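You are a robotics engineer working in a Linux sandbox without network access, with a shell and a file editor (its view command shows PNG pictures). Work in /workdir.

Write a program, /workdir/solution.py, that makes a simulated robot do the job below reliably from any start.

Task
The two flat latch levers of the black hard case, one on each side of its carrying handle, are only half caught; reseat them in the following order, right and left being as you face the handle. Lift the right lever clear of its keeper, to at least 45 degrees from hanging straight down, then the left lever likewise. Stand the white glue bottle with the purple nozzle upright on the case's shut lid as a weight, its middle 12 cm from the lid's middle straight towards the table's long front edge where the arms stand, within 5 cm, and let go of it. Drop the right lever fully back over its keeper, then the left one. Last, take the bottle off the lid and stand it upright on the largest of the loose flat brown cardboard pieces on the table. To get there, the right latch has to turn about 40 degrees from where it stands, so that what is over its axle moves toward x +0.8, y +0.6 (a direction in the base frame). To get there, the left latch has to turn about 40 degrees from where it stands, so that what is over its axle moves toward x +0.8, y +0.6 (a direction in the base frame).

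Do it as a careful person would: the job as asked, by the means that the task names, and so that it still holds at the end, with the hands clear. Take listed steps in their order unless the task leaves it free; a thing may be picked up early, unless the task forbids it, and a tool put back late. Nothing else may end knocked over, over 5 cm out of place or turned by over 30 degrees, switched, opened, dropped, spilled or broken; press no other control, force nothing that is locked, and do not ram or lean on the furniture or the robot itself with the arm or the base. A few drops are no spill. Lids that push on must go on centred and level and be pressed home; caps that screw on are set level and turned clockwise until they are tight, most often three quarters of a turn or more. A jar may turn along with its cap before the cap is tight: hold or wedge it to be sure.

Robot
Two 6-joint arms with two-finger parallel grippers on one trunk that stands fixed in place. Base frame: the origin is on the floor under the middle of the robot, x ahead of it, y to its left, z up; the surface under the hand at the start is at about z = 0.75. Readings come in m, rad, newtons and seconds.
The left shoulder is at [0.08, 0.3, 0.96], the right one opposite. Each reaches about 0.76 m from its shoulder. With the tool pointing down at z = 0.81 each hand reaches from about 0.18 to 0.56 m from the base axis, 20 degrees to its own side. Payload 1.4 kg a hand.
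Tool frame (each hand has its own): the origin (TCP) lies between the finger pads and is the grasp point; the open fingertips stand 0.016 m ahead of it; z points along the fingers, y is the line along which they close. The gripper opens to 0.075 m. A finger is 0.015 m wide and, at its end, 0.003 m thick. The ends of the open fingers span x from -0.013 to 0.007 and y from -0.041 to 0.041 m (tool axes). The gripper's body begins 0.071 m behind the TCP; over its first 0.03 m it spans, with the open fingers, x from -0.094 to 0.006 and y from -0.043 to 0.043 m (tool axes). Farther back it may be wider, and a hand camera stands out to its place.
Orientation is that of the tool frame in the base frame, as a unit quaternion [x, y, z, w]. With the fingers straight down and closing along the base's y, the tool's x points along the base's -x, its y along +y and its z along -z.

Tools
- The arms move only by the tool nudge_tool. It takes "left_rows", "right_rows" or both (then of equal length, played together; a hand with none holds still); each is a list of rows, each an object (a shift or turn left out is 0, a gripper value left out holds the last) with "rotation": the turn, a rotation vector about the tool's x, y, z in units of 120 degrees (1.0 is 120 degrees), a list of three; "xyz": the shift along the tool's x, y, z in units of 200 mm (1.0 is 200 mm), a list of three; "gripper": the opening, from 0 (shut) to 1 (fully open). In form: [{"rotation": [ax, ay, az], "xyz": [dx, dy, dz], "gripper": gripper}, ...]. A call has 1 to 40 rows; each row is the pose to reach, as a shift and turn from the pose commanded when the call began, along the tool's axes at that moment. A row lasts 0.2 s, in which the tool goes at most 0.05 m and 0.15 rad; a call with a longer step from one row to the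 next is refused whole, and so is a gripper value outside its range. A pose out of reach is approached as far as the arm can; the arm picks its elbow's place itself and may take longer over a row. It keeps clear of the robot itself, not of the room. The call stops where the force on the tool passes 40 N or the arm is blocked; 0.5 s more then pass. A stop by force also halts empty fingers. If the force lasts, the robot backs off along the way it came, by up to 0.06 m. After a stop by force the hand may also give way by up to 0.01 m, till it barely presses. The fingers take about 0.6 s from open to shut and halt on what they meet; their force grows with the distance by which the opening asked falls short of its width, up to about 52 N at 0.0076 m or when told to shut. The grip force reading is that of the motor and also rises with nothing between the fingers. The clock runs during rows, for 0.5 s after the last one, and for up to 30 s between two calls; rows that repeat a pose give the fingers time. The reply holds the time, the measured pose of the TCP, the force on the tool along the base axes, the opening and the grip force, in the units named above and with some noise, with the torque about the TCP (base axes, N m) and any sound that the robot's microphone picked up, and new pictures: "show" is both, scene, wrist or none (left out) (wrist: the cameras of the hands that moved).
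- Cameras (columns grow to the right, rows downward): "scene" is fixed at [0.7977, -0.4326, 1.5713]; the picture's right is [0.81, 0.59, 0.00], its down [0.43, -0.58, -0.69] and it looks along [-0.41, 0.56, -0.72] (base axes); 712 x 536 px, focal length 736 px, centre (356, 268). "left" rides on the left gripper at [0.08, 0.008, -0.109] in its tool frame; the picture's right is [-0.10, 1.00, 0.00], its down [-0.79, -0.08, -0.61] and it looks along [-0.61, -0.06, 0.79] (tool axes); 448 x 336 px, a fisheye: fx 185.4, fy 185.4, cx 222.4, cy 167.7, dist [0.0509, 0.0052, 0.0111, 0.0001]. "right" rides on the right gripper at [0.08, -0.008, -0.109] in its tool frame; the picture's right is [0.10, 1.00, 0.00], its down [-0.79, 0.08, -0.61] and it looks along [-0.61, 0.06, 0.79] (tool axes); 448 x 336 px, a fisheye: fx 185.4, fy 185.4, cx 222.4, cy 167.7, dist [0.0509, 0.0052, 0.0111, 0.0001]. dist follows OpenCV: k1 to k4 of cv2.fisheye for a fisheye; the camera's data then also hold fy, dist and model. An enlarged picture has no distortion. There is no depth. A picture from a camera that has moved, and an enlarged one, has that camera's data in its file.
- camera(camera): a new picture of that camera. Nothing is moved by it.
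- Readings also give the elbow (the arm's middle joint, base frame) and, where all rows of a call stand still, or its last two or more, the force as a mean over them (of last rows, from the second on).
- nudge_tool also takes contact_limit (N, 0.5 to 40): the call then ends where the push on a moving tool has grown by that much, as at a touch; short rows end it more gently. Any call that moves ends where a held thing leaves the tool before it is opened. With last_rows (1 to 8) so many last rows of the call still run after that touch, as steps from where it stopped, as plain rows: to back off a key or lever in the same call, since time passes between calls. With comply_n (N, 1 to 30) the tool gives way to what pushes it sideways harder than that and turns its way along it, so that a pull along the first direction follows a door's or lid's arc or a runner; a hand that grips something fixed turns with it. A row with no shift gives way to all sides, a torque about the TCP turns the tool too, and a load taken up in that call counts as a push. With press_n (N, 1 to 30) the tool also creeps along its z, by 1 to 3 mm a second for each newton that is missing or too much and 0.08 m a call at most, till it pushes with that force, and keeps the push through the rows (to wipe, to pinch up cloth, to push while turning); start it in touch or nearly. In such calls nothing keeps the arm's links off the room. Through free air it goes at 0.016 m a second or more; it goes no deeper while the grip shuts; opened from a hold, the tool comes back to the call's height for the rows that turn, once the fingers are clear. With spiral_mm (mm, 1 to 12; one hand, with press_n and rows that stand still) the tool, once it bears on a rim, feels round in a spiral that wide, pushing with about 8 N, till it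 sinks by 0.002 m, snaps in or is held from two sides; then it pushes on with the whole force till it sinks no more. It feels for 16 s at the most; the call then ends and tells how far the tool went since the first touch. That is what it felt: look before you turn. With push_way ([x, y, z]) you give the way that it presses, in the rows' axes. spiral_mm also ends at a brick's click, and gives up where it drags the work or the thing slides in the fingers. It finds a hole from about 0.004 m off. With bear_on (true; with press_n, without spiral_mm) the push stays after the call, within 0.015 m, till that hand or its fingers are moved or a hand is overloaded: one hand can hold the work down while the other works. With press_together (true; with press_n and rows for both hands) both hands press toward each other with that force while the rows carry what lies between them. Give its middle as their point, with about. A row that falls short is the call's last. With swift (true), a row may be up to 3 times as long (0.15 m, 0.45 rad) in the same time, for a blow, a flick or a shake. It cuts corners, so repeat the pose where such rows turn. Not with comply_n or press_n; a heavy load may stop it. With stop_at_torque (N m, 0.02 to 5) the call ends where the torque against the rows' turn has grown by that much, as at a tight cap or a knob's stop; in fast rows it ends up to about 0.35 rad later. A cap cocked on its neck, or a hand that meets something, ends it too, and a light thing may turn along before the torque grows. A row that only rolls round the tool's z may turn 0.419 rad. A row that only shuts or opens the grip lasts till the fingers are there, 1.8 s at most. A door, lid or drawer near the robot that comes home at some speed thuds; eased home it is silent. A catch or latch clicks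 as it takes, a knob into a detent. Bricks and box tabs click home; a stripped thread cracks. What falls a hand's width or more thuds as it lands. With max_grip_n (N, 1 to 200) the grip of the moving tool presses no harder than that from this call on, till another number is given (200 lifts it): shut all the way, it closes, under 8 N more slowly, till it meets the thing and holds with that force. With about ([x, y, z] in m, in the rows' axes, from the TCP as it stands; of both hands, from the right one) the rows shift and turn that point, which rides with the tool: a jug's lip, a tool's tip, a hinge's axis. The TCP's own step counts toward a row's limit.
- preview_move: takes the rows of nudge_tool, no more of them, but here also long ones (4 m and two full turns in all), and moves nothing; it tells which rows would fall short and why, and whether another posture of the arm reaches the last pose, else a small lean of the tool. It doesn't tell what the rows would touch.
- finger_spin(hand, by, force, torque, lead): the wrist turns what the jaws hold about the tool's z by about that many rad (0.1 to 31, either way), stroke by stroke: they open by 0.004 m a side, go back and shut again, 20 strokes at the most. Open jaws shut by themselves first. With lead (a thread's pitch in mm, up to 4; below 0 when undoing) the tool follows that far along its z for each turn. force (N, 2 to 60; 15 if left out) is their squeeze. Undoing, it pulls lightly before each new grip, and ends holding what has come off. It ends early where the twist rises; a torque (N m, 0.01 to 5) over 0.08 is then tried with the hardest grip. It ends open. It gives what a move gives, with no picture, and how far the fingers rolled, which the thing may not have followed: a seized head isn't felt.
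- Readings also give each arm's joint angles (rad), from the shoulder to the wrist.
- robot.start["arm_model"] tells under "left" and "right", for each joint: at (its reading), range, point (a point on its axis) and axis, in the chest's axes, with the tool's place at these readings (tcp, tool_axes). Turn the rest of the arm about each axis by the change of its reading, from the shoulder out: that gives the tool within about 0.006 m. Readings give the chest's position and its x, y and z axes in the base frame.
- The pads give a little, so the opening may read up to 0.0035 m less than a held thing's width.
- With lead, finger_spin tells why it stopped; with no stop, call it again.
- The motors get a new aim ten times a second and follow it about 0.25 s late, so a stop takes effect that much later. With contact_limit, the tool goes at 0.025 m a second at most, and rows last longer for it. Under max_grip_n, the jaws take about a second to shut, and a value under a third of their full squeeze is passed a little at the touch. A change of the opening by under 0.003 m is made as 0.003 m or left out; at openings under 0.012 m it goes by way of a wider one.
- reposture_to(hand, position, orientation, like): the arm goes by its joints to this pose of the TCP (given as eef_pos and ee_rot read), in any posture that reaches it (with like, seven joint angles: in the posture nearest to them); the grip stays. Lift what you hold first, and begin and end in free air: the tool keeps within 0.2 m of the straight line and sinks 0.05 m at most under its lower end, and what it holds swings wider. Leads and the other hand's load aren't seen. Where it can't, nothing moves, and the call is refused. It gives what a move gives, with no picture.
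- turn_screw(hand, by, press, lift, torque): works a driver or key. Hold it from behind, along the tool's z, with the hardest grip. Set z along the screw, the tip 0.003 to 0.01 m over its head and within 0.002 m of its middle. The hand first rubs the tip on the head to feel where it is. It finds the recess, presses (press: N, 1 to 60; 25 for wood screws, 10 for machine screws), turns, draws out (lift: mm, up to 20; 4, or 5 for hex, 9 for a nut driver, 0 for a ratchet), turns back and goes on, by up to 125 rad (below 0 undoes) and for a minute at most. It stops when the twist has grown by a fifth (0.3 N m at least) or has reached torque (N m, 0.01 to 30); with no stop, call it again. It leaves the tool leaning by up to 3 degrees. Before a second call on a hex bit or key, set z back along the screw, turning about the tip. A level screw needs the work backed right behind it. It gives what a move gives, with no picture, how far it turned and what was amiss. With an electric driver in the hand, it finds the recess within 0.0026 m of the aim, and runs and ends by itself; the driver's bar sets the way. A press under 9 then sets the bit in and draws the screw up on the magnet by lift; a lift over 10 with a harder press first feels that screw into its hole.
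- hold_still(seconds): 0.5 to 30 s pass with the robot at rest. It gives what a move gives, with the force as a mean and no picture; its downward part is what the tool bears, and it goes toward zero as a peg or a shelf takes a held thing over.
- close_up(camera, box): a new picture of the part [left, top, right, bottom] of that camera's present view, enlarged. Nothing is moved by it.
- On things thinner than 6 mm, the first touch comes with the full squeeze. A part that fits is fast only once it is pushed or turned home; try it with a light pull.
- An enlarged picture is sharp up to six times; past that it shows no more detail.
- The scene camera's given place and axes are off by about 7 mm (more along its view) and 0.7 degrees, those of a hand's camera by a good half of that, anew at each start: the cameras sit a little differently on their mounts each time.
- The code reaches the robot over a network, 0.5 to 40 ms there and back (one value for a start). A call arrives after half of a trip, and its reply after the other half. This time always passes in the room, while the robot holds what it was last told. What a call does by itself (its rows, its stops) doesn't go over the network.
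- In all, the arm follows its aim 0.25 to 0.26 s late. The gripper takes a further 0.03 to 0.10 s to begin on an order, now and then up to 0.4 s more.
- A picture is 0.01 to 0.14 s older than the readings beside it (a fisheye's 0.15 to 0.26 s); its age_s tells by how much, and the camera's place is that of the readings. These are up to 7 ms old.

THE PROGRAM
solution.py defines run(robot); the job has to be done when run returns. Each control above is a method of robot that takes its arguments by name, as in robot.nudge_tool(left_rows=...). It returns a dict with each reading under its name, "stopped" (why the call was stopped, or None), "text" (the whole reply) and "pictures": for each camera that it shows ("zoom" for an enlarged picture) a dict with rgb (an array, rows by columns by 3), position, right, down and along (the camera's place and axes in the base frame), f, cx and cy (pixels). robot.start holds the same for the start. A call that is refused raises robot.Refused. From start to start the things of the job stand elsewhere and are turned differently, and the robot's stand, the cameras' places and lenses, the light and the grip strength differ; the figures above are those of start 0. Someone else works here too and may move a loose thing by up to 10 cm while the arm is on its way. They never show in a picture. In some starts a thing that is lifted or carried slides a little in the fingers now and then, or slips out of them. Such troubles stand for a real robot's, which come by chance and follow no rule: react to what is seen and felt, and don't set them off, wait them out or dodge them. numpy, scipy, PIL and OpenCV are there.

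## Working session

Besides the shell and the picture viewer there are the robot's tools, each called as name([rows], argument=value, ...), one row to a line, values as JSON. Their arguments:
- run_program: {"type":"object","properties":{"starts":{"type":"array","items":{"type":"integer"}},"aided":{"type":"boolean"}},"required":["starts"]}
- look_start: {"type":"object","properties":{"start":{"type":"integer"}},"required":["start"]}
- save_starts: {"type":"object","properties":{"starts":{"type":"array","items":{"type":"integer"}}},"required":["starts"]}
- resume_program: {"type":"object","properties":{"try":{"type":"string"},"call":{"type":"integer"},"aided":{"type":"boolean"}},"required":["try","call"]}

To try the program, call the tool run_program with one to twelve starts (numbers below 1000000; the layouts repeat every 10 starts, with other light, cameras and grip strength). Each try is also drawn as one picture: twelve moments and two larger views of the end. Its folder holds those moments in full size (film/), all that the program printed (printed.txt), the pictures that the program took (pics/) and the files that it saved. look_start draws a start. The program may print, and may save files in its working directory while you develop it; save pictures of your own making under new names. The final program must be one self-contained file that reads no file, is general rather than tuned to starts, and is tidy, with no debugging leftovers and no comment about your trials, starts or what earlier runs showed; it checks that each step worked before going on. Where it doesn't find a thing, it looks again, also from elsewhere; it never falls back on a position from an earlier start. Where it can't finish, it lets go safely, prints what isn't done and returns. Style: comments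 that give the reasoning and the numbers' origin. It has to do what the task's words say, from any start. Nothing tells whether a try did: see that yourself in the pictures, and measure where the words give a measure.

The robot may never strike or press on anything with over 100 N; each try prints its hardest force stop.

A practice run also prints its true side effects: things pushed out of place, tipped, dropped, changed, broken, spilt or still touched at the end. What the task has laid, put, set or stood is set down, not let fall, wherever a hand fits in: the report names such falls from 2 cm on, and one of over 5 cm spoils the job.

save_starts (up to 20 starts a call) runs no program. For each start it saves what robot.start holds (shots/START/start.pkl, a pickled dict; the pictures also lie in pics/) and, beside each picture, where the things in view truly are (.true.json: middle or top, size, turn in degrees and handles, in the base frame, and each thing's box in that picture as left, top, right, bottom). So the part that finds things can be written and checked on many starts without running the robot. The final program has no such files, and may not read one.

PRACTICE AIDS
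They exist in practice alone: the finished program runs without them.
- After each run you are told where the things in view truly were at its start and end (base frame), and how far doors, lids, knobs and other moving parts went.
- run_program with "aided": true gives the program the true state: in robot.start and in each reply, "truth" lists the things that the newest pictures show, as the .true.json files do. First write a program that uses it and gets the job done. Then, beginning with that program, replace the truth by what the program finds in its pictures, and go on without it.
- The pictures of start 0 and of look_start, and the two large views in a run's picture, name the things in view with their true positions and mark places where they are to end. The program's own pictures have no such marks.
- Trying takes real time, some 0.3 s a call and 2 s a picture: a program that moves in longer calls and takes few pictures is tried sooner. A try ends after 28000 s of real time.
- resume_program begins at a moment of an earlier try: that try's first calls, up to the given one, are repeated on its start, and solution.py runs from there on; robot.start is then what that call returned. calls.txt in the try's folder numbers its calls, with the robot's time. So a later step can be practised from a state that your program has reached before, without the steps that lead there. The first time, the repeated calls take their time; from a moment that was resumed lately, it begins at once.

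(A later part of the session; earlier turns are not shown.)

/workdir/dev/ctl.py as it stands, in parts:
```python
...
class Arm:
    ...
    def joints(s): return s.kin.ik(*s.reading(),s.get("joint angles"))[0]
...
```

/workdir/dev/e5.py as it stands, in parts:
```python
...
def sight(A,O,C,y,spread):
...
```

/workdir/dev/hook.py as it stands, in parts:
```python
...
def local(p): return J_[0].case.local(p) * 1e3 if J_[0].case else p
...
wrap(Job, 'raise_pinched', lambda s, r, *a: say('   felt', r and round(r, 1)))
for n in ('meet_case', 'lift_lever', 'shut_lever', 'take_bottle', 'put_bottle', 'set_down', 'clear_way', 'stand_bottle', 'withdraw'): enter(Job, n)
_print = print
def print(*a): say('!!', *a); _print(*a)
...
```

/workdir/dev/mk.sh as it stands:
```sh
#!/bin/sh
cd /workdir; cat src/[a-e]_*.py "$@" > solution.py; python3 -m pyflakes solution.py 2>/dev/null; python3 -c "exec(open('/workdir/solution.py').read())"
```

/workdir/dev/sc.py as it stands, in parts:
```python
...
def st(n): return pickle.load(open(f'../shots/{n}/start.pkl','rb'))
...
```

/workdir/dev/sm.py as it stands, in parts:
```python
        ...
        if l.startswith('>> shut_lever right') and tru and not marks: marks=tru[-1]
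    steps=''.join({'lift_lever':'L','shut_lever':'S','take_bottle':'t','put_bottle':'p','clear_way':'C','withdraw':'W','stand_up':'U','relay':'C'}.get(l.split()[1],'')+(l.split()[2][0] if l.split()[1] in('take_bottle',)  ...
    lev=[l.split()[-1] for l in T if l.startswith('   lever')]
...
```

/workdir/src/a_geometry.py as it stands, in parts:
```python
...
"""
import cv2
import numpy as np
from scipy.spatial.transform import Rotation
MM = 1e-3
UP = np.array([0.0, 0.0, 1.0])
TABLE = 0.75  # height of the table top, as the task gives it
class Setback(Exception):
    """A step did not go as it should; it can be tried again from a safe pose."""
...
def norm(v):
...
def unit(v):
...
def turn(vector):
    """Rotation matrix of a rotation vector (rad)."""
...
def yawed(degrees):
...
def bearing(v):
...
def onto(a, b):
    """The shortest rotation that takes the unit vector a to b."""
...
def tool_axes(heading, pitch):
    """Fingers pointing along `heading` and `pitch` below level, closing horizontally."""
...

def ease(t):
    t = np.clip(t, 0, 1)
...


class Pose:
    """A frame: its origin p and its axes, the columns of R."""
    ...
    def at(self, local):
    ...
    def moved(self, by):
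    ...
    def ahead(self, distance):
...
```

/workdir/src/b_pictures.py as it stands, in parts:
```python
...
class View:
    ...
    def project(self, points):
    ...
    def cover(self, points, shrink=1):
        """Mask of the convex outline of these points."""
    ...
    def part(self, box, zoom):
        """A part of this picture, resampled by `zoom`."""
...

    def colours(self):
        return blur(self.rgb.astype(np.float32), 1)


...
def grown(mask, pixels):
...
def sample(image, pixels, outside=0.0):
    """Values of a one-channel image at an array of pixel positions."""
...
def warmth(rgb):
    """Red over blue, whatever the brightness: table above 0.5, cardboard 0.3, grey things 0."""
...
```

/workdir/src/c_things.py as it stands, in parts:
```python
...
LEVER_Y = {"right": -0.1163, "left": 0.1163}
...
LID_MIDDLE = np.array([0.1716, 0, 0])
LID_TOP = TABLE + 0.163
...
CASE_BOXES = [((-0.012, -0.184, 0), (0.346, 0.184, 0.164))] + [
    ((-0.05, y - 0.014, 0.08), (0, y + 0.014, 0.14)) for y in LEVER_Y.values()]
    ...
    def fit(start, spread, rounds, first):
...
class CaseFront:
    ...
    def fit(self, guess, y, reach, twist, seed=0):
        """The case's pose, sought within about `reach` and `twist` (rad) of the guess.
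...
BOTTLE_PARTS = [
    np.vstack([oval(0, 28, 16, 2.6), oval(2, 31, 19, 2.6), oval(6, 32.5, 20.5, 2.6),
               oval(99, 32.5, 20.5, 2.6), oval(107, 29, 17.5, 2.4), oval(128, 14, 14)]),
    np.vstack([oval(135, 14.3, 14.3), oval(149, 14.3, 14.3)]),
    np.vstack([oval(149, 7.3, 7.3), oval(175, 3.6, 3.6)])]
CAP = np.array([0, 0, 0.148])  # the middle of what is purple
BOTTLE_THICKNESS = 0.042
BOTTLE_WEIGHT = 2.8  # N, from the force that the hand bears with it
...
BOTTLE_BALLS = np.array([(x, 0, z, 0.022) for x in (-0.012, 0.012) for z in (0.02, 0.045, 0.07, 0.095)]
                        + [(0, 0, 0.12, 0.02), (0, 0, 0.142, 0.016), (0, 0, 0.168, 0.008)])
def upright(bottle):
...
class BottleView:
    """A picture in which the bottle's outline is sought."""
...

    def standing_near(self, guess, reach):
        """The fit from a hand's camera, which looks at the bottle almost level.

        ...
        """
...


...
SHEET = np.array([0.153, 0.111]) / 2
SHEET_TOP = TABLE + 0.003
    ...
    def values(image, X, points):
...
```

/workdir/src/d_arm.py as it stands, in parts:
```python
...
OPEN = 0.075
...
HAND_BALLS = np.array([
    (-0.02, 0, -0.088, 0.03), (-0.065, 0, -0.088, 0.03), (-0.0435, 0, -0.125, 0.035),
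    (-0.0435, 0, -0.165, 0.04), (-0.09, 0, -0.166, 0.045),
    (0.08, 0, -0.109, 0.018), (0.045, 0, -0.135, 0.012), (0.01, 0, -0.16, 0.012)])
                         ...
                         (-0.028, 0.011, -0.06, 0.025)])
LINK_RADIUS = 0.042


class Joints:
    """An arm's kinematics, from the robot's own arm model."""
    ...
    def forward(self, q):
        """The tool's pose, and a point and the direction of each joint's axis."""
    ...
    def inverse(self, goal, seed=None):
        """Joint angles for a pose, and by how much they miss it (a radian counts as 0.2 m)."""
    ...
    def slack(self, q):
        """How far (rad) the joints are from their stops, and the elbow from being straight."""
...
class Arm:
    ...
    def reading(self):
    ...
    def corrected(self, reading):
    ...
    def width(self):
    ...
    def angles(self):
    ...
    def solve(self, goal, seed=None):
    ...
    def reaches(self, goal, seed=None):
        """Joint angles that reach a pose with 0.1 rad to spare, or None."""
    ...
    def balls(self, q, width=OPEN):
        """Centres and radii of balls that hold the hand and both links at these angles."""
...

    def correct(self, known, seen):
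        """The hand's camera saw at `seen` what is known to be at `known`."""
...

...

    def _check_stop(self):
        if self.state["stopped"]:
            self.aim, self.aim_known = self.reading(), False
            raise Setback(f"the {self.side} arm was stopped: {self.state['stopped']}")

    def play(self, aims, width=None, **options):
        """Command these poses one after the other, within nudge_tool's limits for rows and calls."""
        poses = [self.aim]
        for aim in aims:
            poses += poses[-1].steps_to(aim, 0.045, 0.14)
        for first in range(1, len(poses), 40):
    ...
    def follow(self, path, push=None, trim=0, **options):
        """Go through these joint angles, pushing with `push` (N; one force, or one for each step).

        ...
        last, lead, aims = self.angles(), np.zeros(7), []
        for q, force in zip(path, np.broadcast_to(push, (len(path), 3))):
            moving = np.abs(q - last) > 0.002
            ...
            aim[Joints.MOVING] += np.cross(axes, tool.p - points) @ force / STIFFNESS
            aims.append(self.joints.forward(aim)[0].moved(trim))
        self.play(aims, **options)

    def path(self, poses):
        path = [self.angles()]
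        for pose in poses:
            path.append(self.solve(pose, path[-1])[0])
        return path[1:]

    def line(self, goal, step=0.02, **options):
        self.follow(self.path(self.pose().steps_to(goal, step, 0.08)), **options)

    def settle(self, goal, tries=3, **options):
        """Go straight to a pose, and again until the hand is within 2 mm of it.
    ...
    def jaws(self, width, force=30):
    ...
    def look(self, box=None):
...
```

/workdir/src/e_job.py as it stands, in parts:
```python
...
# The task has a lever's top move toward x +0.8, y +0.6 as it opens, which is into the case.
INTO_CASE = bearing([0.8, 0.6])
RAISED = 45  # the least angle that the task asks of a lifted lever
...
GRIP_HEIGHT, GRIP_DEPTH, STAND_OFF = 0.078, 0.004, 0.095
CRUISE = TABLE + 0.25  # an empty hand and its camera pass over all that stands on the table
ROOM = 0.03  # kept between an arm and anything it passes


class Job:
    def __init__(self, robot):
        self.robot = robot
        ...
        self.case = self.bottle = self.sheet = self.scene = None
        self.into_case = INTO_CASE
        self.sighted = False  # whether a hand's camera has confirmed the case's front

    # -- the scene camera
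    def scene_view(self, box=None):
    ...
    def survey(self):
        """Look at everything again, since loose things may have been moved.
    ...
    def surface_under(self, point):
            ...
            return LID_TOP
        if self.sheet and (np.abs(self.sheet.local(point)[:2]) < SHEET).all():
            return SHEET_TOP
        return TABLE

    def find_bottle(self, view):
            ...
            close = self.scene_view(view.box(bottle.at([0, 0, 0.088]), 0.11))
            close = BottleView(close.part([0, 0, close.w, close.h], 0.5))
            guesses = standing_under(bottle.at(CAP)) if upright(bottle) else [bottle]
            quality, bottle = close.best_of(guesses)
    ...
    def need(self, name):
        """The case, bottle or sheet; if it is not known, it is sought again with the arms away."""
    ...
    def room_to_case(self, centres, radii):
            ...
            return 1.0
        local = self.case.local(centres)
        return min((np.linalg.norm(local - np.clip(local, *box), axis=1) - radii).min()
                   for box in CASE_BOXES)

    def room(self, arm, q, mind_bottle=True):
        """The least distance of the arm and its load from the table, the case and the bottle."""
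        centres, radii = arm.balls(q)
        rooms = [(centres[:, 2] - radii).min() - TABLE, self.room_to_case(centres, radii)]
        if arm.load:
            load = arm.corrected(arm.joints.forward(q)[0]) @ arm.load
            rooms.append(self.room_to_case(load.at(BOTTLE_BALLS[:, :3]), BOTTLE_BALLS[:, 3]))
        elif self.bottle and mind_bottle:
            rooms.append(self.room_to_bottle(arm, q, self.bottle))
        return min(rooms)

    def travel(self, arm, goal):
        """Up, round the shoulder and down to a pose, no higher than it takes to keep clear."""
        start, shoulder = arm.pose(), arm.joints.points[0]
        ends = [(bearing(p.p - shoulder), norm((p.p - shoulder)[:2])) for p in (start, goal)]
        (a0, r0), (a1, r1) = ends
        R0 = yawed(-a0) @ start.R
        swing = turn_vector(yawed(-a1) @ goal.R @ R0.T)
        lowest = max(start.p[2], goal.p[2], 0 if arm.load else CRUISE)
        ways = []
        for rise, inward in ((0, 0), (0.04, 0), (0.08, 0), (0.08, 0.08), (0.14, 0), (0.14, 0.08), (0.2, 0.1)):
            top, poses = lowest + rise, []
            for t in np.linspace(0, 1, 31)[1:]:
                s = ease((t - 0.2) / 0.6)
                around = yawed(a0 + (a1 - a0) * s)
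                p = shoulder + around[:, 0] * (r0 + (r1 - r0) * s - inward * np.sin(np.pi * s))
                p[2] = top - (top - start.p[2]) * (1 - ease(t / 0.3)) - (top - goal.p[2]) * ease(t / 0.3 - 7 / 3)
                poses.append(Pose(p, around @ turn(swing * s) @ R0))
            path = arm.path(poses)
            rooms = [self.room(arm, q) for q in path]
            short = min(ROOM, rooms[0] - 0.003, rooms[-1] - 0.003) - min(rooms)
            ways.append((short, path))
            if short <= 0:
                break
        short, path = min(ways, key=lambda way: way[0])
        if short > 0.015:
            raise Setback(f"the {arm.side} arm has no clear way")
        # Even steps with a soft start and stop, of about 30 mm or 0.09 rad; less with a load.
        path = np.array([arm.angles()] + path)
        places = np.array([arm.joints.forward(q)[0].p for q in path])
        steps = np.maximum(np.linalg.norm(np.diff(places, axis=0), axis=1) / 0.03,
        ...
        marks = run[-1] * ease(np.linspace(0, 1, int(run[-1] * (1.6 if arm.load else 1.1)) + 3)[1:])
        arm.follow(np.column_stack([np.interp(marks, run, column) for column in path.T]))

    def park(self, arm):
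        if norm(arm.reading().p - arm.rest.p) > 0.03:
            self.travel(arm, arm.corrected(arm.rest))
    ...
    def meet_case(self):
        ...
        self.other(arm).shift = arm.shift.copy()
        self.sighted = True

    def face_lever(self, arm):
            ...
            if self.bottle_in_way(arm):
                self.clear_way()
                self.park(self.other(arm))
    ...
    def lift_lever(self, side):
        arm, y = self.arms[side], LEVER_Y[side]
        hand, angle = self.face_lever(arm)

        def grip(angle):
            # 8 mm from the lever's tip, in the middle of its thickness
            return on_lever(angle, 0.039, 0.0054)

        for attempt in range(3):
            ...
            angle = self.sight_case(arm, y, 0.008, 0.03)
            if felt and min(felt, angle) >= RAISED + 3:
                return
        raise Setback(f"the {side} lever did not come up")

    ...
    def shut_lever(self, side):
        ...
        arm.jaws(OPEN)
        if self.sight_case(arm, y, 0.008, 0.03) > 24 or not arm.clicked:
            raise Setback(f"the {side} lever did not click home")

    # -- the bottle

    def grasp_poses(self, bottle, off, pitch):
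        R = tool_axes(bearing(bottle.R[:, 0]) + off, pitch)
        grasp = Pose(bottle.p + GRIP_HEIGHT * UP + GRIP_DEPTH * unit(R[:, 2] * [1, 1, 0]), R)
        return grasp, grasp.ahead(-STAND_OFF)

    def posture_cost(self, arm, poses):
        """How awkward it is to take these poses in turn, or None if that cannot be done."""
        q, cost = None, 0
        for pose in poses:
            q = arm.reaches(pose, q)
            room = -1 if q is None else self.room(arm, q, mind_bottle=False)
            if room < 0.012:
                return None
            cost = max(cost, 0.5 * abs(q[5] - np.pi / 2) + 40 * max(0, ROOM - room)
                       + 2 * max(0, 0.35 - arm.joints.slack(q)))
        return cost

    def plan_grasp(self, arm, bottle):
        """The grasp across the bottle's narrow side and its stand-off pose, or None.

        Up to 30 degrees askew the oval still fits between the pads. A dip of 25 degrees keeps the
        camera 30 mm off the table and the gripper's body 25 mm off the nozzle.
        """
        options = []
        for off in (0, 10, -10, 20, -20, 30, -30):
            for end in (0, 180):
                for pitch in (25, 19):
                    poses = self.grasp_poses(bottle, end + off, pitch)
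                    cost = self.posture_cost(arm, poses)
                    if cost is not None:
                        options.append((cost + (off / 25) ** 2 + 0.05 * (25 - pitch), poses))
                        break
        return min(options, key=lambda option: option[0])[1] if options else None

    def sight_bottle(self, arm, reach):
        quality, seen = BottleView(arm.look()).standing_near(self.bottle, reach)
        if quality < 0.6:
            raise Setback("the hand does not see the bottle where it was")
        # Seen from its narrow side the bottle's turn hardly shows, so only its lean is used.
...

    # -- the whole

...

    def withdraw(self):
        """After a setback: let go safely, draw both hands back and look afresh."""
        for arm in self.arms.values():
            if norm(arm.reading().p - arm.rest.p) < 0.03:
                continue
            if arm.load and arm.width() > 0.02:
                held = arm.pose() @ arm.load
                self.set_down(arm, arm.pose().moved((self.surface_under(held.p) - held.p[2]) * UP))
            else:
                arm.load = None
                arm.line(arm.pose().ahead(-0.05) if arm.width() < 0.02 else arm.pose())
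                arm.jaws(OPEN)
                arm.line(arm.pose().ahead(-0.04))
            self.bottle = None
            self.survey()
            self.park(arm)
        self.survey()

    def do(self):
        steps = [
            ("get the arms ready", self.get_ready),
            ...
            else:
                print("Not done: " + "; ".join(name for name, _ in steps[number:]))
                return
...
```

```bash
cd /workdir; cp -r src dev/src_bak1; python3 - <<'EOF'
p='src/d_arm.py'; s=open(p).read()
s=s.replace('''LINK_RADIUS = 0.042
''','''LINK_RADIUS = 0.042
# The beam that carries both arms, with the margin that the robot itself keeps from it.
BEAM = ((-0.15, -0.45, 0.6), (0.17, 0.45, 0.87))
''')
s=s.replace('''    def _check_stop(self):
        if self.state["stopped"]:
            self.aim, self.aim_known = self.reading(), False
            raise Setback(f"the {self.side} arm was stopped: {self.state['stopped']}")
''','''    def _check_stop(self):
        # Both a stop and a pose out of reach move the commanded pose to where the hand got.
        if self.state["stopped"] or self.fell_short():
            self.aim, self.aim_known = self.reading(), False
        if self.state["stopped"]:
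            raise Setback(self.state["stopped"].split(";")[0])

    def fell_short(self):
        return "out of reach" in self.state["text"]
''')
s=s.replace('''            aims.append(self.joints.forward(aim)[0].moved(trim))
''','''            aim = np.clip(aim, *self.joints.range.T)
            aims.append(self.joints.forward(aim)[0].moved(trim))
''')
s=s.replace('''    def path(self, poses):
        path = [self.angles()]
        for pose in poses:
            path.append(self.solve(pose, path[-1])[0])
        return path[1:]
''','''    def path(self, poses):
        """Joint angles for these poses, as far as the arm can follow them."""
        path = [self.angles()]
        for pose in poses:
            q, miss = self.solve(pose, path[-1])
            if miss > 0.005 or np.abs(q - path[-1]).max() > 0.6:
                break
            path.append(q)
        return path[1:] or path
''')
s=s.replace('''        for q, force in zip(path, np.broadcast_to(push, (len(path), 3))):''','''        for q, force in zip(path, np.resize(push, (len(path), 3))):''')
s=s.replace('''    def correct(self, known, seen):''','''    def room_to_beam(self, q):
        tool = self.joints.forward(q)[0]
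        return room_to_box(tool.at(HAND_BALLS[:, :3]), HAND_BALLS[:, 3], BEAM)

    def raised(self, q, z, inward):
        """Joint angles with the hand lifted to the height z, tipped only as the wrist demands."""
        hand = self.corrected(self.joints.forward(q)[0])
        out = unit((hand.p - self.joints.points[0]) * [1, 1, 0])
        for nearer, tip in product((0, 0.05, 0.1), (0, 0.2, -0.2, 0.4, -0.4, 0.6)):
            goal = Pose(np.r_[hand.p[:2], z] - out * (inward + nearer),
                        turn(np.cross(UP, out) * tip) @ hand.R)
            lifted, miss = self.solve(goal, q)
            if miss < MM and self.joints.slack(lifted) > min(0.05, self.joints.slack(q) - 0.01):
                return lifted
        return q

    def correct(self, known, seen):''')
open(p,'w').write(s)

p='src/a_geometry.py'; s=open(p).read()
s=s.replace('import cv2\n','from itertools import product\n\nimport cv2\n')
s=s.replace('''def ease(t):''','''def room_to_box(centres, radii, box):
    """The least distance of some balls from a box, given by its lowest and highest corner."""
    return (np.linalg.norm(centres - np.clip(centres, *box), axis=1) - radii).min()


def ease(t):''')
open(p,'w').write(s)

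p='src/e_job.py'; s=open(p).read()
s=s.replace('''        self.into_case = INTO_CASE
        self.sighted = False  # whether a hand's camera has confirmed the case's front
''','''        self.lifted = set()  # the levers that a hand has been felt to raise
        self.dropped = False  # whether the bottle fell since the levers were last seen
''').replace('self.into_case','INTO_CASE').replace('        self.sighted = True\n','')
s=s.replace('''        local = self.case.local(centres)
        return min((np.linalg.norm(local - np.clip(local, *box), axis=1) - radii).min()
                   for box in CASE_BOXES)
''','''        return min(room_to_box(self.case.local(centres), radii, box) for box in CASE_BOXES)
''')
a=s.index('    def room(self'); b=s.index('        # Even steps with a soft')
s=s[:a]+'''    def room(self, arm, q, mind_bottle=True):
        """The least distance of the arm from the table, the case, the beam and the bottle."""
        centres, radii = arm.balls(q)
        rooms = [(centres[:, 2] - radii).min() - TABLE, self.room_to_case(centres, radii),
                 arm.room_to_beam(q)]
        if mind_bottle and arm.load:
            load = arm.corrected(arm.joints.forward(q)[0]) @ arm.load
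            centres, radii = load.at(BOTTLE_BALLS[:, :3]), BOTTLE_BALLS[:, 3]
            rooms += [(centres[:, 2] - radii).min() - TABLE, self.room_to_case(centres, radii)]
        elif mind_bottle and self.bottle:
            rooms.append(self.room_to_bottle(arm, q, self.bottle))
        return min(rooms)

    def travel(self, arm, goal):
        """Up, over and down to a pose, no higher than it takes to keep clear.

        The way is blended from joint angles, so it cannot run into a joint's stop. An empty hand
        crosses at cruising height; the bottle is kept as low as there is room for.
        """
        first, (last, miss) = arm.angles(), arm.solve(goal)
        if miss > 0.005:
            raise Setback(f"a place is out of the {arm.side} arm's reach")
        lowest = max(arm.pose().p[2], goal.p[2], 0 if arm.load else CRUISE)
        t = np.linspace(0, 1, 31)[1:, None]
        ways = []
        # `climb` is the share of the way that rising takes, and sinking likewise.
        for (rise, inward), climb in product(DETOURS, (0.8, 0.6, 0.45, 0.3) if arm.load else [0.3]):
            up, down = (arm.raised(q, lowest + rise, inward) for q in (first, last))
            wait = max(0.0, 0.35 - climb / 2)
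            path = (first + (up - first) * ease(t / climb)
                    + (down - up) * ease((t - wait) / (1 - 2 * wait))
                    + (last - down) * ease((t - 1 + climb) / climb))
            rooms = [self.room(arm, q) for q in path]
            short = min(ROOM, rooms[0] - 0.003, rooms[-1] - 0.003) - min(rooms)
            ways.append((short, path))
            if short <= 0:
                break
        short, path = min(ways, key=lambda way: way[0])
        if short > 0.015:
            raise Setback(f"the {arm.side} arm has no clear way")
'''+s[b:]
s=s.replace('path = np.array([arm.angles()] + path)','path = np.vstack([first, path])')
s=s.replace('''for column in path.T]))
''','''for column in path.T]))
        if norm(arm.pose().p - goal.p) > 0.035:
            raise Setback(f"the {arm.side} arm did not arrive")
''')
s=s.replace('''ROOM = 0.03  # kept between an arm and anything it passes
''','''ROOM = 0.03  # kept between an arm and anything it passes
# Further heights, and ways nearer the shoulder, that are tried in turn to keep that room.
DETOURS = [(0, 0), (0.02, 0), (0.05, 0), (0.09, 0), (0.09, 0.08), (0.14, 0.08), (0.2, 0.1)]
HOVER = 0.035  # the bottle arrives this high over its place
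''')
s=s.replace('''        hand, angle = self.face_lever(arm)

''','''        hand, angle = self.face_lever(arm)
        if side in self.lifted and angle >= RAISED + 3:
            return

''')
s=s.replace('''            if felt and min(felt, angle) >= RAISED + 3:
                return
''','''            if felt and felt >= RAISED + 3:
                self.lifted.add(side)
            if side in self.lifted and angle >= RAISED + 3:
                return
''')
s=s.replace('''        arm, y = self.arms[side], LEVER_Y[side]
        hand, _ = self.face_lever(arm)
        C = self.case.R
''','''        arm, y = self.arms[side], LEVER_Y[side]
        self.survey()
        if not self.weighs_on_lid(self.need("bottle")):
            self.stand_on_lid()
        hand, _ = self.face_lever(arm)
        C = self.case.R
''')
a=s.index('    # -- the bottle\n'); b=s.index('    # -- the whole')
s=s[:a]+'''    # -- the bottle

    def posture_cost(self, arm, poses):
        """How awkward it is to take these poses in turn, or None if that cannot be done."""
        q, cost = None, 0
        for pose in poses:
            q = arm.reaches(pose, q)
            room = -1 if q is None else self.room(arm, q, mind_bottle=False)
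            if room < 0.012:
                return None
            cost = max(cost, 0.5 * abs(q[5] - np.pi / 2) + 40 * max(0, ROOM - room)
                       + 2 * max(0, 0.35 - arm.joints.slack(q)))
        return cost

    def plan_grasp(self, arm, bottle):
        """The hand's pose across the standing bottle's narrow side, or None.

        Up to 30 degrees askew the oval still fits between the pads.
        """
        options = []
        for askew, end in product((0, 10, -10, 20, -20, 30, -30), (0, 180)):
            for pitch in (GRIP_PITCH, GRIP_PITCH - 6):
                grasp = bottle @ grip_on_bottle(end + askew, pitch)
                cost = self.posture_cost(arm, (grasp, grasp.ahead(-STAND_OFF)))
                if cost is not None:
                    options.append((cost + (askew / 25) ** 2 + 0.05 * (GRIP_PITCH - pitch), grasp))
                    break
        return min(options, key=lambda option: option[0])[1] if options else None

    def plan_put(self, arm, load, foot, taker=None):
        """The hand's pose that stands its load on `foot`, so that `taker` can grasp it, or None."""
        outward = unit(foot - arm.joints.points[0])
        options = []
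        for yaw in range(0, 360, 10):
            hand = Pose(foot, yawed(yaw)) @ load.inverse()
            if hand.R[:, 2] @ outward > 0:
                cost = self.posture_cost(arm, (hand.moved(HOVER * UP), hand, hand.ahead(-STAND_OFF)))
                if cost is not None:
                    options.append((cost, hand))
        for _, hand in sorted(options, key=lambda option: option[0]):
            if taker is None or self.plan_grasp(taker, hand @ load):
                return hand
        return None

    def approach_bottle(self, arm, plan):
        """Bring the open hand to the pose that plan(bottle) begins with, looking twice on the way."""
        self.park(self.other(arm))
        for _ in range(4):
            bottle = self.need("bottle")
            poses = plan(bottle)
            if not poses:
                raise Setback(f"the {arm.side} hand has no grasp on the bottle")
            stand_off = poses[0].ahead(-STAND_OFF)
            self.travel(arm, Pose(np.r_[stand_off.p[:2], max(CRUISE, stand_off.p[2])], stand_off.R))
            if self.bottle_stays(bottle):
                arm.line(stand_off)
                seen = self.sight_bottle(arm, bottle, 0.018)
                # The hand is off by less than 15 mm; more may mean that the bottle was moved.
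                if norm(seen.p - bottle.p) < 0.015 or self.bottle_stays(bottle):
                    break
        else:
            raise Setback("the bottle does not stay in its place")
        arm.correct(bottle, seen)
        arm.line(poses[0].ahead(-0.055), step=0.012)
        arm.correct(bottle, self.sight_bottle(arm, bottle, 0.006))
        arm.settle(poses[0], tries=2, step=0.012)
        self.bottle = bottle
        return poses

    def bottle_stays(self, bottle):
        self.survey()
        return self.bottle and norm(self.bottle.at(CAP) - bottle.at(CAP)) < 0.012

    def sight_bottle(self, arm, bottle, reach):
        quality, seen = BottleView(arm.look()).near(bottle, reach)
        if quality < 0.55:
            raise Setback("the hand does not see the bottle where it was")
        # The bottle's turn about its own axis hardly shows, so it is not used.
        return Pose(seen.p, onto(bottle.R[:, 2], seen.R[:, 2]) @ bottle.R)

    def take_bottle(self, arm):
        def plan(bottle):
            grasp = upright(bottle) and self.plan_grasp(arm, bottle)
            return grasp and [grasp]

        self.approach_bottle(arm, plan)
        # Askew, the pads stop at up to 52 mm.
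        if not 0.036 < arm.jaws(0, 30) < 0.056:
            raise Setback("the fingers did not close on the bottle")
        self.lift_bottle(arm, self.bottle)

    def lift_bottle(self, arm, bottle):
        arm.load = arm.pose().inverse() @ bottle
        arm.line(arm.pose().moved(0.03 * UP), step=0.008)
        self.check_load(arm)

    def check_load(self, arm):
        if arm.width() < 0.02:
            raise Setback("the bottle slipped out of the fingers")

    def sight_load(self, arm):
        """Measure how the bottle sits in the hand; it may have slid, even down to its neck."""
        held = arm.pose() @ arm.load
        if arm.width() < 0.035:
            held = held.ahead(held.local(arm.pose().p)[2] - NECK[2])
        close = self.scene_view(self.scene.box(held.at([0, 0, 0.088]), 0.12))
        close.hidden[:] = False
        quality, seen = BottleView(close.halved()).fit(held, 0.01, 0.06, 0.03)
        arm.load = arm.pose().inverse() @ (seen if quality > 0.75 else held)

    def put_bottle(self, arm, target, taker=None):
        """Stand the held bottle on the place that target() gives, asked anew on arrival."""
        for _ in range(3):
            foot = target()
            hand = self.plan_put(arm, arm.load, foot, taker)
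            if hand is None:
                raise Setback(f"the {arm.side} hand cannot stand the bottle there")
            self.travel(arm, hand.moved(HOVER * UP))
            self.check_load(arm)
            self.survey()
            if norm(target() - foot) < 0.015:
                break
        # The hand's own lean changes with the arm's posture, so the bottle is levelled by sight.
        self.sight_load(arm)
        held = arm.pose() @ arm.load
        hand = Pose(foot, onto(held.R[:, 2], UP) @ held.R) @ arm.load.inverse()
        arm.line(hand.moved(0.022 * UP), step=0.008)
        self.set_down(arm, hand)

    def set_down(self, arm, hand):
        """Lower the bottle until its surface bears it, let go and draw the hand back."""
        arm.line(hand.moved(-0.002 * UP), step=0.005)
        for depth in (0.006, 0.014, 0.022, 0.03, 0.04):
            before = arm.pose().p[2]
            arm.line(hand.moved(-depth * UP), step=0.004, push=0 * UP)
            if before - arm.pose().p[2] < 0.003:
                break
        self.check_load(arm)
        if arm.fell_short() or arm.pose().p[2] > hand.p[2] + 0.025:
            raise Setback("the bottle does not come down on its place")
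        arm.line(arm.pose(), push=0 * UP)
        stood = arm.pose() @ arm.load
        self.bottle = Pose(np.r_[stood.p[:2], self.surface_under(stood.p)],
                           yawed(bearing(stood.R[:, 0])))
        arm.load = None
        arm.jaws(OPEN)
        arm.line(arm.pose().ahead(-STAND_OFF), step=0.012)

    def free_spots(self):
        """Bare places of the table where the bottle is out of the levers' way, nearest first."""
        view = self.scene
        rgb = view.colours()
        bare = (warmth(rgb) > 0.45) | (rgb[..., 0] > 245)
        bare |= grown(view.cover(self.bottle.at(np.vstack(BOTTLE_PARTS))), 4)
        postures = [(arm, q) for arm in self.arms.values() for q in self.lever_postures(arm)]
        disc = np.array([r * yawed(a)[:, 0] for a in range(0, 360, 20) for r in (0.015, 0.03, 0.045)])
        spots = [np.array([x, y, TABLE]) for x in np.arange(0.3, 0.6, 0.02)
                 for y in np.arange(-0.3, 0.4, 0.02)]
        for spot in sorted(spots, key=lambda spot: norm(spot - self.bottle.p)):
            if (sample(bare.astype(np.float32), view.project(spot + disc)).mean() > 0.95
                    and not (self.sheet and self.on_sheet(spot, -0.045))
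                    and self.room_to_case(spot[None], 0) > 0.12
                    and all(self.room_to_bottle(arm, q, Pose(spot, yawed(yaw))) > 0.045
                            for arm, q in postures for yaw in (0, 90))):
                yield spot

    def spot_for(self, arm, load, taker):
        """A free place where one hand can stand its load and `taker` can grasp it."""
        for spot in self.free_spots():
            if self.plan_put(arm, load, spot, taker):
                return spot
        raise Setback("there is no free place for the bottle")

    def put_aside(self, taker):
        """Stand the bottle where it is in no hand's way and `taker` can grasp it."""
        bottle = self.need("bottle")
        if not upright(bottle):
            return self.stand_up(taker)
        for arm in (taker, self.other(taker)):
            grasp = self.plan_grasp(arm, bottle)
            if grasp:
                spot = self.spot_for(arm, grasp.inverse() @ bottle, taker)
                self.take_bottle(arm)
                self.put_bottle(arm, lambda: spot, taker)
                return self.step_back(arm)
        raise Setback("neither hand has a grasp on the bottle")

    def plan_raise(self, arm, bottle):
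        """Cost and poses of the hand that swings a lying bottle up by its cap, or None.

        The foot's edge stays on the table and the cap turns between the pads, so the hand may
        begin and end at any dip that the arm reaches, with its camera on either side.
        """
        along = unit(bottle.R[:, 2] * [1, 1, 0])
        edge = np.r_[bottle.p[:2], self.surface_under(bottle.p)]

        def hand(share, roll, spin, pitch):
            swing = turn(np.cross(along, UP) * share * np.pi / 2)
            R = (swing @ turn(along * np.radians(spin))
                 @ tool_axes(bearing(along), pitch + 90 * share) @ yawed(roll))
            cap = edge + swing @ (along * PINCH_HEIGHT + UP * BOTTLE_THICKNESS / 2)
            return Pose(cap - R[:, 2] * 0.006, R)

        def best_pitch(share, roll, spin, pitches):
            costs = {}
            for pitch in pitches:
                pose = hand(share, roll, spin, pitch)
                cost = self.posture_cost(arm, (pose.ahead(-0.015), pose.ahead(-STAND_OFF)))
                if cost is not None:
                    costs[pitch] = cost + abs(pitch - 90) / 150
            return min(costs, key=costs.get, default=None)

        options = []
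        for roll, spin in product((0, 180), (0, 12, -12, 24, -24)):
            # Over the body the camera needs a steeper hand than over the nozzle.
            first = best_pitch(0, roll, spin, range(60, 136, 15))
            last = best_pitch(1, roll, spin, range(30, 151, 15))
            if first and last:
                poses = [hand(share, roll, spin, first + (last - first) * share)
                         for share in np.linspace(0, 1, 25)]
                cost = self.posture_cost(arm, poses[3::3])
                if cost is not None:
                    options.append((cost + abs(spin) / 25 + abs(first - 90) / 150, poses))
        return min(options, key=lambda option: option[0], default=None)

    def stand_up(self, taker):
        """Stand a fallen bottle on its foot again, where `taker` can grasp it."""
        plans = {arm: self.plan_raise(arm, self.bottle) for arm in self.arms.values()}
        arm = min((arm for arm in plans if plans[arm]), key=lambda arm: plans[arm][0], default=None)
        if arm is None:
            raise Setback("the bottle has fallen where neither hand can raise it")

        def plan(bottle):
            option = not upright(bottle) and self.plan_raise(arm, bottle)
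            return option and option[1]

        def standing(poses):
            cap = poses[-1].ahead(0.006).p
            return Pose(cap - PINCH_HEIGHT * UP, yawed(bearing(self.bottle.R[:, 2]) + 90))

        poses = plans[arm][1]
        spot = self.spot_for(arm, poses[-1].inverse() @ standing(poses), taker)
        poses = self.approach_bottle(arm, plan)
        if not 0.021 < arm.jaws(0, 8) < 0.034:
            raise Setback("the fingers did not close on the bottle's cap")
        arm.follow(arm.path(poses[1:]), push=UP * BOTTLE_WEIGHT / 2)
        if arm.jaws(0, 30) < 0.02:
            raise Setback("the bottle's cap slipped out of the fingers")
        self.bottle = standing(poses)
        self.lift_bottle(arm, self.bottle)
        self.put_bottle(arm, lambda: spot, taker)
        self.step_back(arm)

    def step_back(self, arm):
        """Take the arm out of the view and find the bottle afresh."""
        self.park(arm)
        self.bottle = None
        return self.need("bottle")

    def stand_bottle(self, target, stands_well):
        """Stand the bottle on target(); if no one hand reaches both, by way of a free place."""
        for _ in range(5):
            self.survey()
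            bottle, usual = self.need("bottle"), grip_on_bottle(0, GRIP_PITCH).inverse()
            able = [arm for arm in (self.arms["left"], self.arms["right"])
                    if self.plan_put(arm, usual, target())]
            if not able:
                raise Setback("neither hand reaches the bottle's place")
            arm = next((arm for arm in able if upright(bottle) and self.plan_grasp(arm, bottle)), None)
            if arm is None:
                self.put_aside(able[0])
                continue
            self.take_bottle(arm)
            self.put_bottle(arm, target)
            if stands_well(self.step_back(arm)):
                return
        raise Setback("the bottle does not stand where it should")

    def lid_spot(self):
        # The arms stand at the table's front edge and face it, so that way is the base's -x.
        return np.r_[self.need("case").at(LID_MIDDLE)[:2] - [0.12, 0], LID_TOP]

    def weighs_on_lid(self, bottle):
        """The task allows 5 cm, of which 15 mm are kept for the camera's error."""
        return upright(bottle) and norm(bottle.p - self.lid_spot()) < 0.035

    def on_sheet(self, point, margin):
        return (np.abs(self.sheet.local(point)[:2]) < SHEET - margin).all()

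    def stand_on_lid(self):
        if self.dropped:  # it may have struck a raised lever
            for side in ("right", "left"):
                if side in self.lifted:
                    self.lift_lever(side)
            self.dropped = False
        self.stand_bottle(self.lid_spot, self.weighs_on_lid)

    def stand_on_sheet(self):
        def stands_well(bottle):
            self.need("sheet")
            return upright(bottle) and bottle.p[2] <= SHEET_TOP and self.on_sheet(bottle.p, 0.03)

        self.stand_bottle(lambda: self.need("sheet").p, stands_well)

'''+s[b:]
a=s.index('    def withdraw('); b=s.index('    def do(')
s=s[:a]+'''    def withdraw(self):
        """After a setback: let go safely, draw both hands back and look afresh."""
        for arm in self.arms.values():
            if arm.load and arm.jaws(0, 30) > 0.02:
                self.sight_load(arm)
                origin = self.bottle.p
                self.put_bottle(arm, lambda: origin)
            elif norm(arm.reading().p - arm.rest.p) > 0.03:
                self.dropped |= arm.load is not None
                arm.load = None
                # Shut fingers may be beside a lever or over the bottle, so they leave first.
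                arm.line(arm.pose().ahead(-0.05) if arm.width() < 0.02 else arm.pose())
                arm.jaws(OPEN)
                arm.line(arm.pose().ahead(-0.04))
                self.bottle = None
                self.survey()
            self.park(arm)
        self.survey()

'''+s[b:]
s=s.replace('self.clear_way()','self.put_aside(self.arms["left"])')
s=s.replace('''        if self.sight_case(arm, y, 0.008, 0.03) > 24 or not arm.clicked:
            raise Setback(f"the {side} lever did not click home")
''','''        if self.sight_case(arm, y, 0.008, 0.03) > 24 or not arm.clicked:
            raise Setback(f"the {side} lever did not click home")
        self.lifted.discard(side)
''')
s=s.replace('''        if self.sheet and (np.abs(self.sheet.local(point)[:2]) < SHEET).all():
            return SHEET_TOP
        return TABLE
''','''        return SHEET_TOP if self.sheet and self.on_sheet(point, 0) else TABLE
''')
s=s.replace('''            close = BottleView(close.part([0, 0, close.w, close.h], 0.5))
''','''            close = BottleView(close.halved())
''')
s=s.replace('''CRUISE = TABLE''','''# This dip keeps the camera 30 mm off the table and the gripper's body 25 mm off the nozzle.
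GRIP_PITCH = 25
PINCH_HEIGHT = 0.14  # a fallen bottle is taken by the middle of its cap
CRUISE = TABLE''')
s=s.replace('''class Job:
''','''def grip_on_bottle(heading, pitch):
    """The hand's pose in the bottle's frame."""
    return Pose(yawed(heading) @ [GRIP_DEPTH, 0, GRIP_HEIGHT], tool_axes(heading, pitch))


class Job:
''')
open(p,'w').write(s)

p='src/c_things.py'; s=open(p).read()
s=s.replace('def standing_near(','def near(')
s=s.replace('''BOTTLE_THICKNESS =''','''NECK = np.array([0, 0, 0.132])
BOTTLE_THICKNESS =''')
open(p,'w').write(s)
p='src/b_pictures.py'; s=open(p).read()
s=s.replace('''    def colours(self):''','''    def halved(self):
        return self.part([0, 0, self.w, self.h], 0.5)

    def colours(self):''')
open(p,'w').write(s)
p='dev/hook.py'; s=open(p).read()
s=s.replace("'clear_way',","'put_aside', 'stand_up',")
open(p,'w').write(s)
p='dev/sm.py'; s=open(p).read()
s=s.replace("'clear_way'","'put_aside'")
open(p,'w').write(s)
EOF
dev/mk.sh dev/hook.py; grep -h "out of reach" runs/017_start[14]/trace.txt | cut -c1-12,150-400
```

```text
  l #157 t 2roached as far as the arm can: row 6 (row 6: the arm would meet the robot's body; short by 0.007 m and 0.0 rad)"]
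  l #160 t 2pproached as far as the arm can: row 6 (row 6: the arm would meet the robot's body; short by 0.01 m and 0.0 rad)"]
```

```bash
cd /workdir; python3 - <<'EOF'
p='src/e_job.py'; s=open(p).read()
s=s.replace('''        if arm.width() < 0.02:
            raise Setback("the bottle slipped out of the fingers")
''','''        if arm.width() < EMPTY:
            raise Setback("the bottle slipped out of the fingers")
''')
s=s.replace('''        """Measure how the bottle sits in the hand; it may have slid, even down to its neck."""
        held = arm.pose() @ arm.load
        if arm.width() < 0.035:
            held = held.ahead(held.local(arm.pose().p)[2] - NECK[2])
''','''        """Measure how the bottle sits in the hand; it may have slid, even to its neck or nozzle."""
        held = arm.pose() @ arm.load
        if arm.width() < 0.035:
            caught = NECK if arm.width() > 0.02 else NOZZLE
            held = held.ahead(min(0, held.local(arm.pose().p)[2] - caught))
''')
a=s.index('        self.set_down(arm, hand)\n'); b=s.index('        arm.line(arm.pose(), push=0 * UP)')
s=s[:a]+'''        if not self.lower(arm, hand):
            raise Setback("the bottle does not come down on its place")
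        self.let_go(arm)

    def lower(self, arm, hand):
        """Lower the bottle to about this pose of the hand, till the hand is felt to be held up."""
        arm.line(hand.moved(-0.002 * UP), step=0.005)
        for depth in (0.006, 0.014, 0.022, 0.03, 0.04):
            before = arm.pose().p[2]
            arm.line(hand.moved(-depth * UP), step=0.004, push=0 * UP)
            if before - arm.pose().p[2] < 0.003:
                self.check_load(arm)
                return not arm.fell_short() and arm.pose().p[2] < hand.p[2] + 0.035
        return False

    def let_go(self, arm):
'''+s[b:]
s=s.replace('''PINCH_HEIGHT = 0.14''','''EMPTY = 0.004  # fingers shut further than this do not even hold the nozzle's tip
PINCH_HEIGHT = 0.14''')
a=s.index('    def withdraw('); b=s.index('    def do(')
s=s[:a]+'''    def withdraw(self):
        """After a setback: stand a held bottle back, draw both hands away and look afresh."""
        for arm in self.arms.values():
            if arm.load and arm.jaws(0, 30) > EMPTY:
                self.sight_load(arm)
                origin = self.bottle.p
                self.put_bottle(arm, lambda: origin)
            elif norm(arm.reading().p - arm.rest.p) > 0.03:
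                if arm.load:
                    arm.load, self.bottle, self.dropped = None, None, True
                # Shut fingers may be beside a lever or the bottle, so they leave before they open.
                arm.line(arm.pose().ahead(-0.05) if arm.width() < EMPTY else arm.pose())
                arm.jaws(min(arm.width() + 0.02, OPEN))
                arm.line(arm.pose().ahead(-0.04))
                arm.jaws(OPEN)
                self.survey()
            self.park(arm)
        self.survey()

    def give_up(self):
        """End with empty hands; if the bottle cannot go back, it is set down where it is."""
        for _ in range(2):
            try:
                return self.withdraw()
            except (Setback, self.robot.Refused):
                for arm in self.arms.values():
                    if arm.load:
                        foot = (arm.pose() @ arm.load).p
                        with suppress(Setback, self.robot.Refused):
                            self.lower(arm, arm.pose().moved((self.surface_under(foot) - foot[2]) * UP))
                            self.let_go(arm)

'''+s[b:]
a=s.index('            for _ in range(4):\n                try:'); b=s.index('                print("Not done')
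s=s[:a]+'''            for attempt in range(7):
                try:
                    if attempt:
                        self.withdraw()
                    step()
                    break
                except (Setback, self.robot.Refused) as why:
                    print(f"Setback in '{name}': {why}")
            else:
                self.give_up()
'''+s[b:]
s=s.replace('''        if arm.jaws(0, 30) < 0.02:
            raise Setback("the bottle's cap slipped out of the fingers")
''','''        arm.jaws(0, 30)
        self.check_load(arm)
''')
open(p,'w').write(s)
p='src/c_things.py'; s=open(p).read()
s=s.replace('''NECK = np.array([0, 0, 0.132])
''','''NECK, NOZZLE = 0.132, 0.16  # heights of their middles
''')
open(p,'w').write(s)
p='src/a_geometry.py'; s=open(p).read()
s=s.replace('from itertools import product\n','from contextlib import suppress\nfrom itertools import product\n')
open(p,'w').write(s)
p='dev/hook.py'; s=open(p).read()
s=s.replace("'set_down',","'lower',")
open(p,'w').write(s)
EOF
dev/mk.sh dev/hook.py; cd dev; cat > t17.py <<'EOF'
from lg import *
from sc import st,tr
class Rb: pass
rb=Rb(); rb.start=st(0); J=Job(rb); J.case=Pose([.6285,.0435,.75],yawed(35))
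flat=np.array([[0,0,1],[1,0,0],[0,1,0]],float)
t0=time.time(); n=0
print('yaw',list(range(0,360,30)))
for x,y in ((.47,-.12),(.47,0),(.38,.0),(.33,.1),(.4,.18),(.5,-.2),(.3,-.1)):
    row=''
    for yaw in range(0,360,30):
        R=yawed(yaw)@flat; b=Pose(np.array([x,y,.771])-R[:,2]*.07,R)
        if J.room_to_case(b.at(BOTTLE_BALLS[:,:3]),BOTTLE_BALLS[:,3])<-.005 : row+='   x'; continue
        P={s:J.plan_raise(a,b) for s,a in J.arms.items()}; n+=1
        row+='%4s'%(''.join(s[0] for s in P if P[s]) or '.')
    print(x,y,row)
print((time.time()-t0)/n)
EOF
python3 t17.py
```

```text
yaw [0, 30, 60, 90, 120, 150, 180, 210, 240, 270, 300, 330]
0.47 -0.12    r   r   r  rl  rl  rl  rl   r   r   r   .   r
0.47 0   rl   r   r  rl   l  rl  rl   r   r   r   l  rl
0.38 0.0   rl  rl  rl  rl   l  rl  rl  rl   r  rl  rl  rl
0.33 0.1   rl  rl  rl  rl  rl   l  rl  rl  rl  rl  rl   l
0.4 0.18    l   l   l   l   l   .   l   .  rl  rl   l   l
0.5 -0.2    r   r   r   .   r   r   r   r   r   r   r   r
0.3 -0.1   rl   r  rl  rl  rl  rl  rl   r  rl  rl  rl  rl
2.0098725387028287
```

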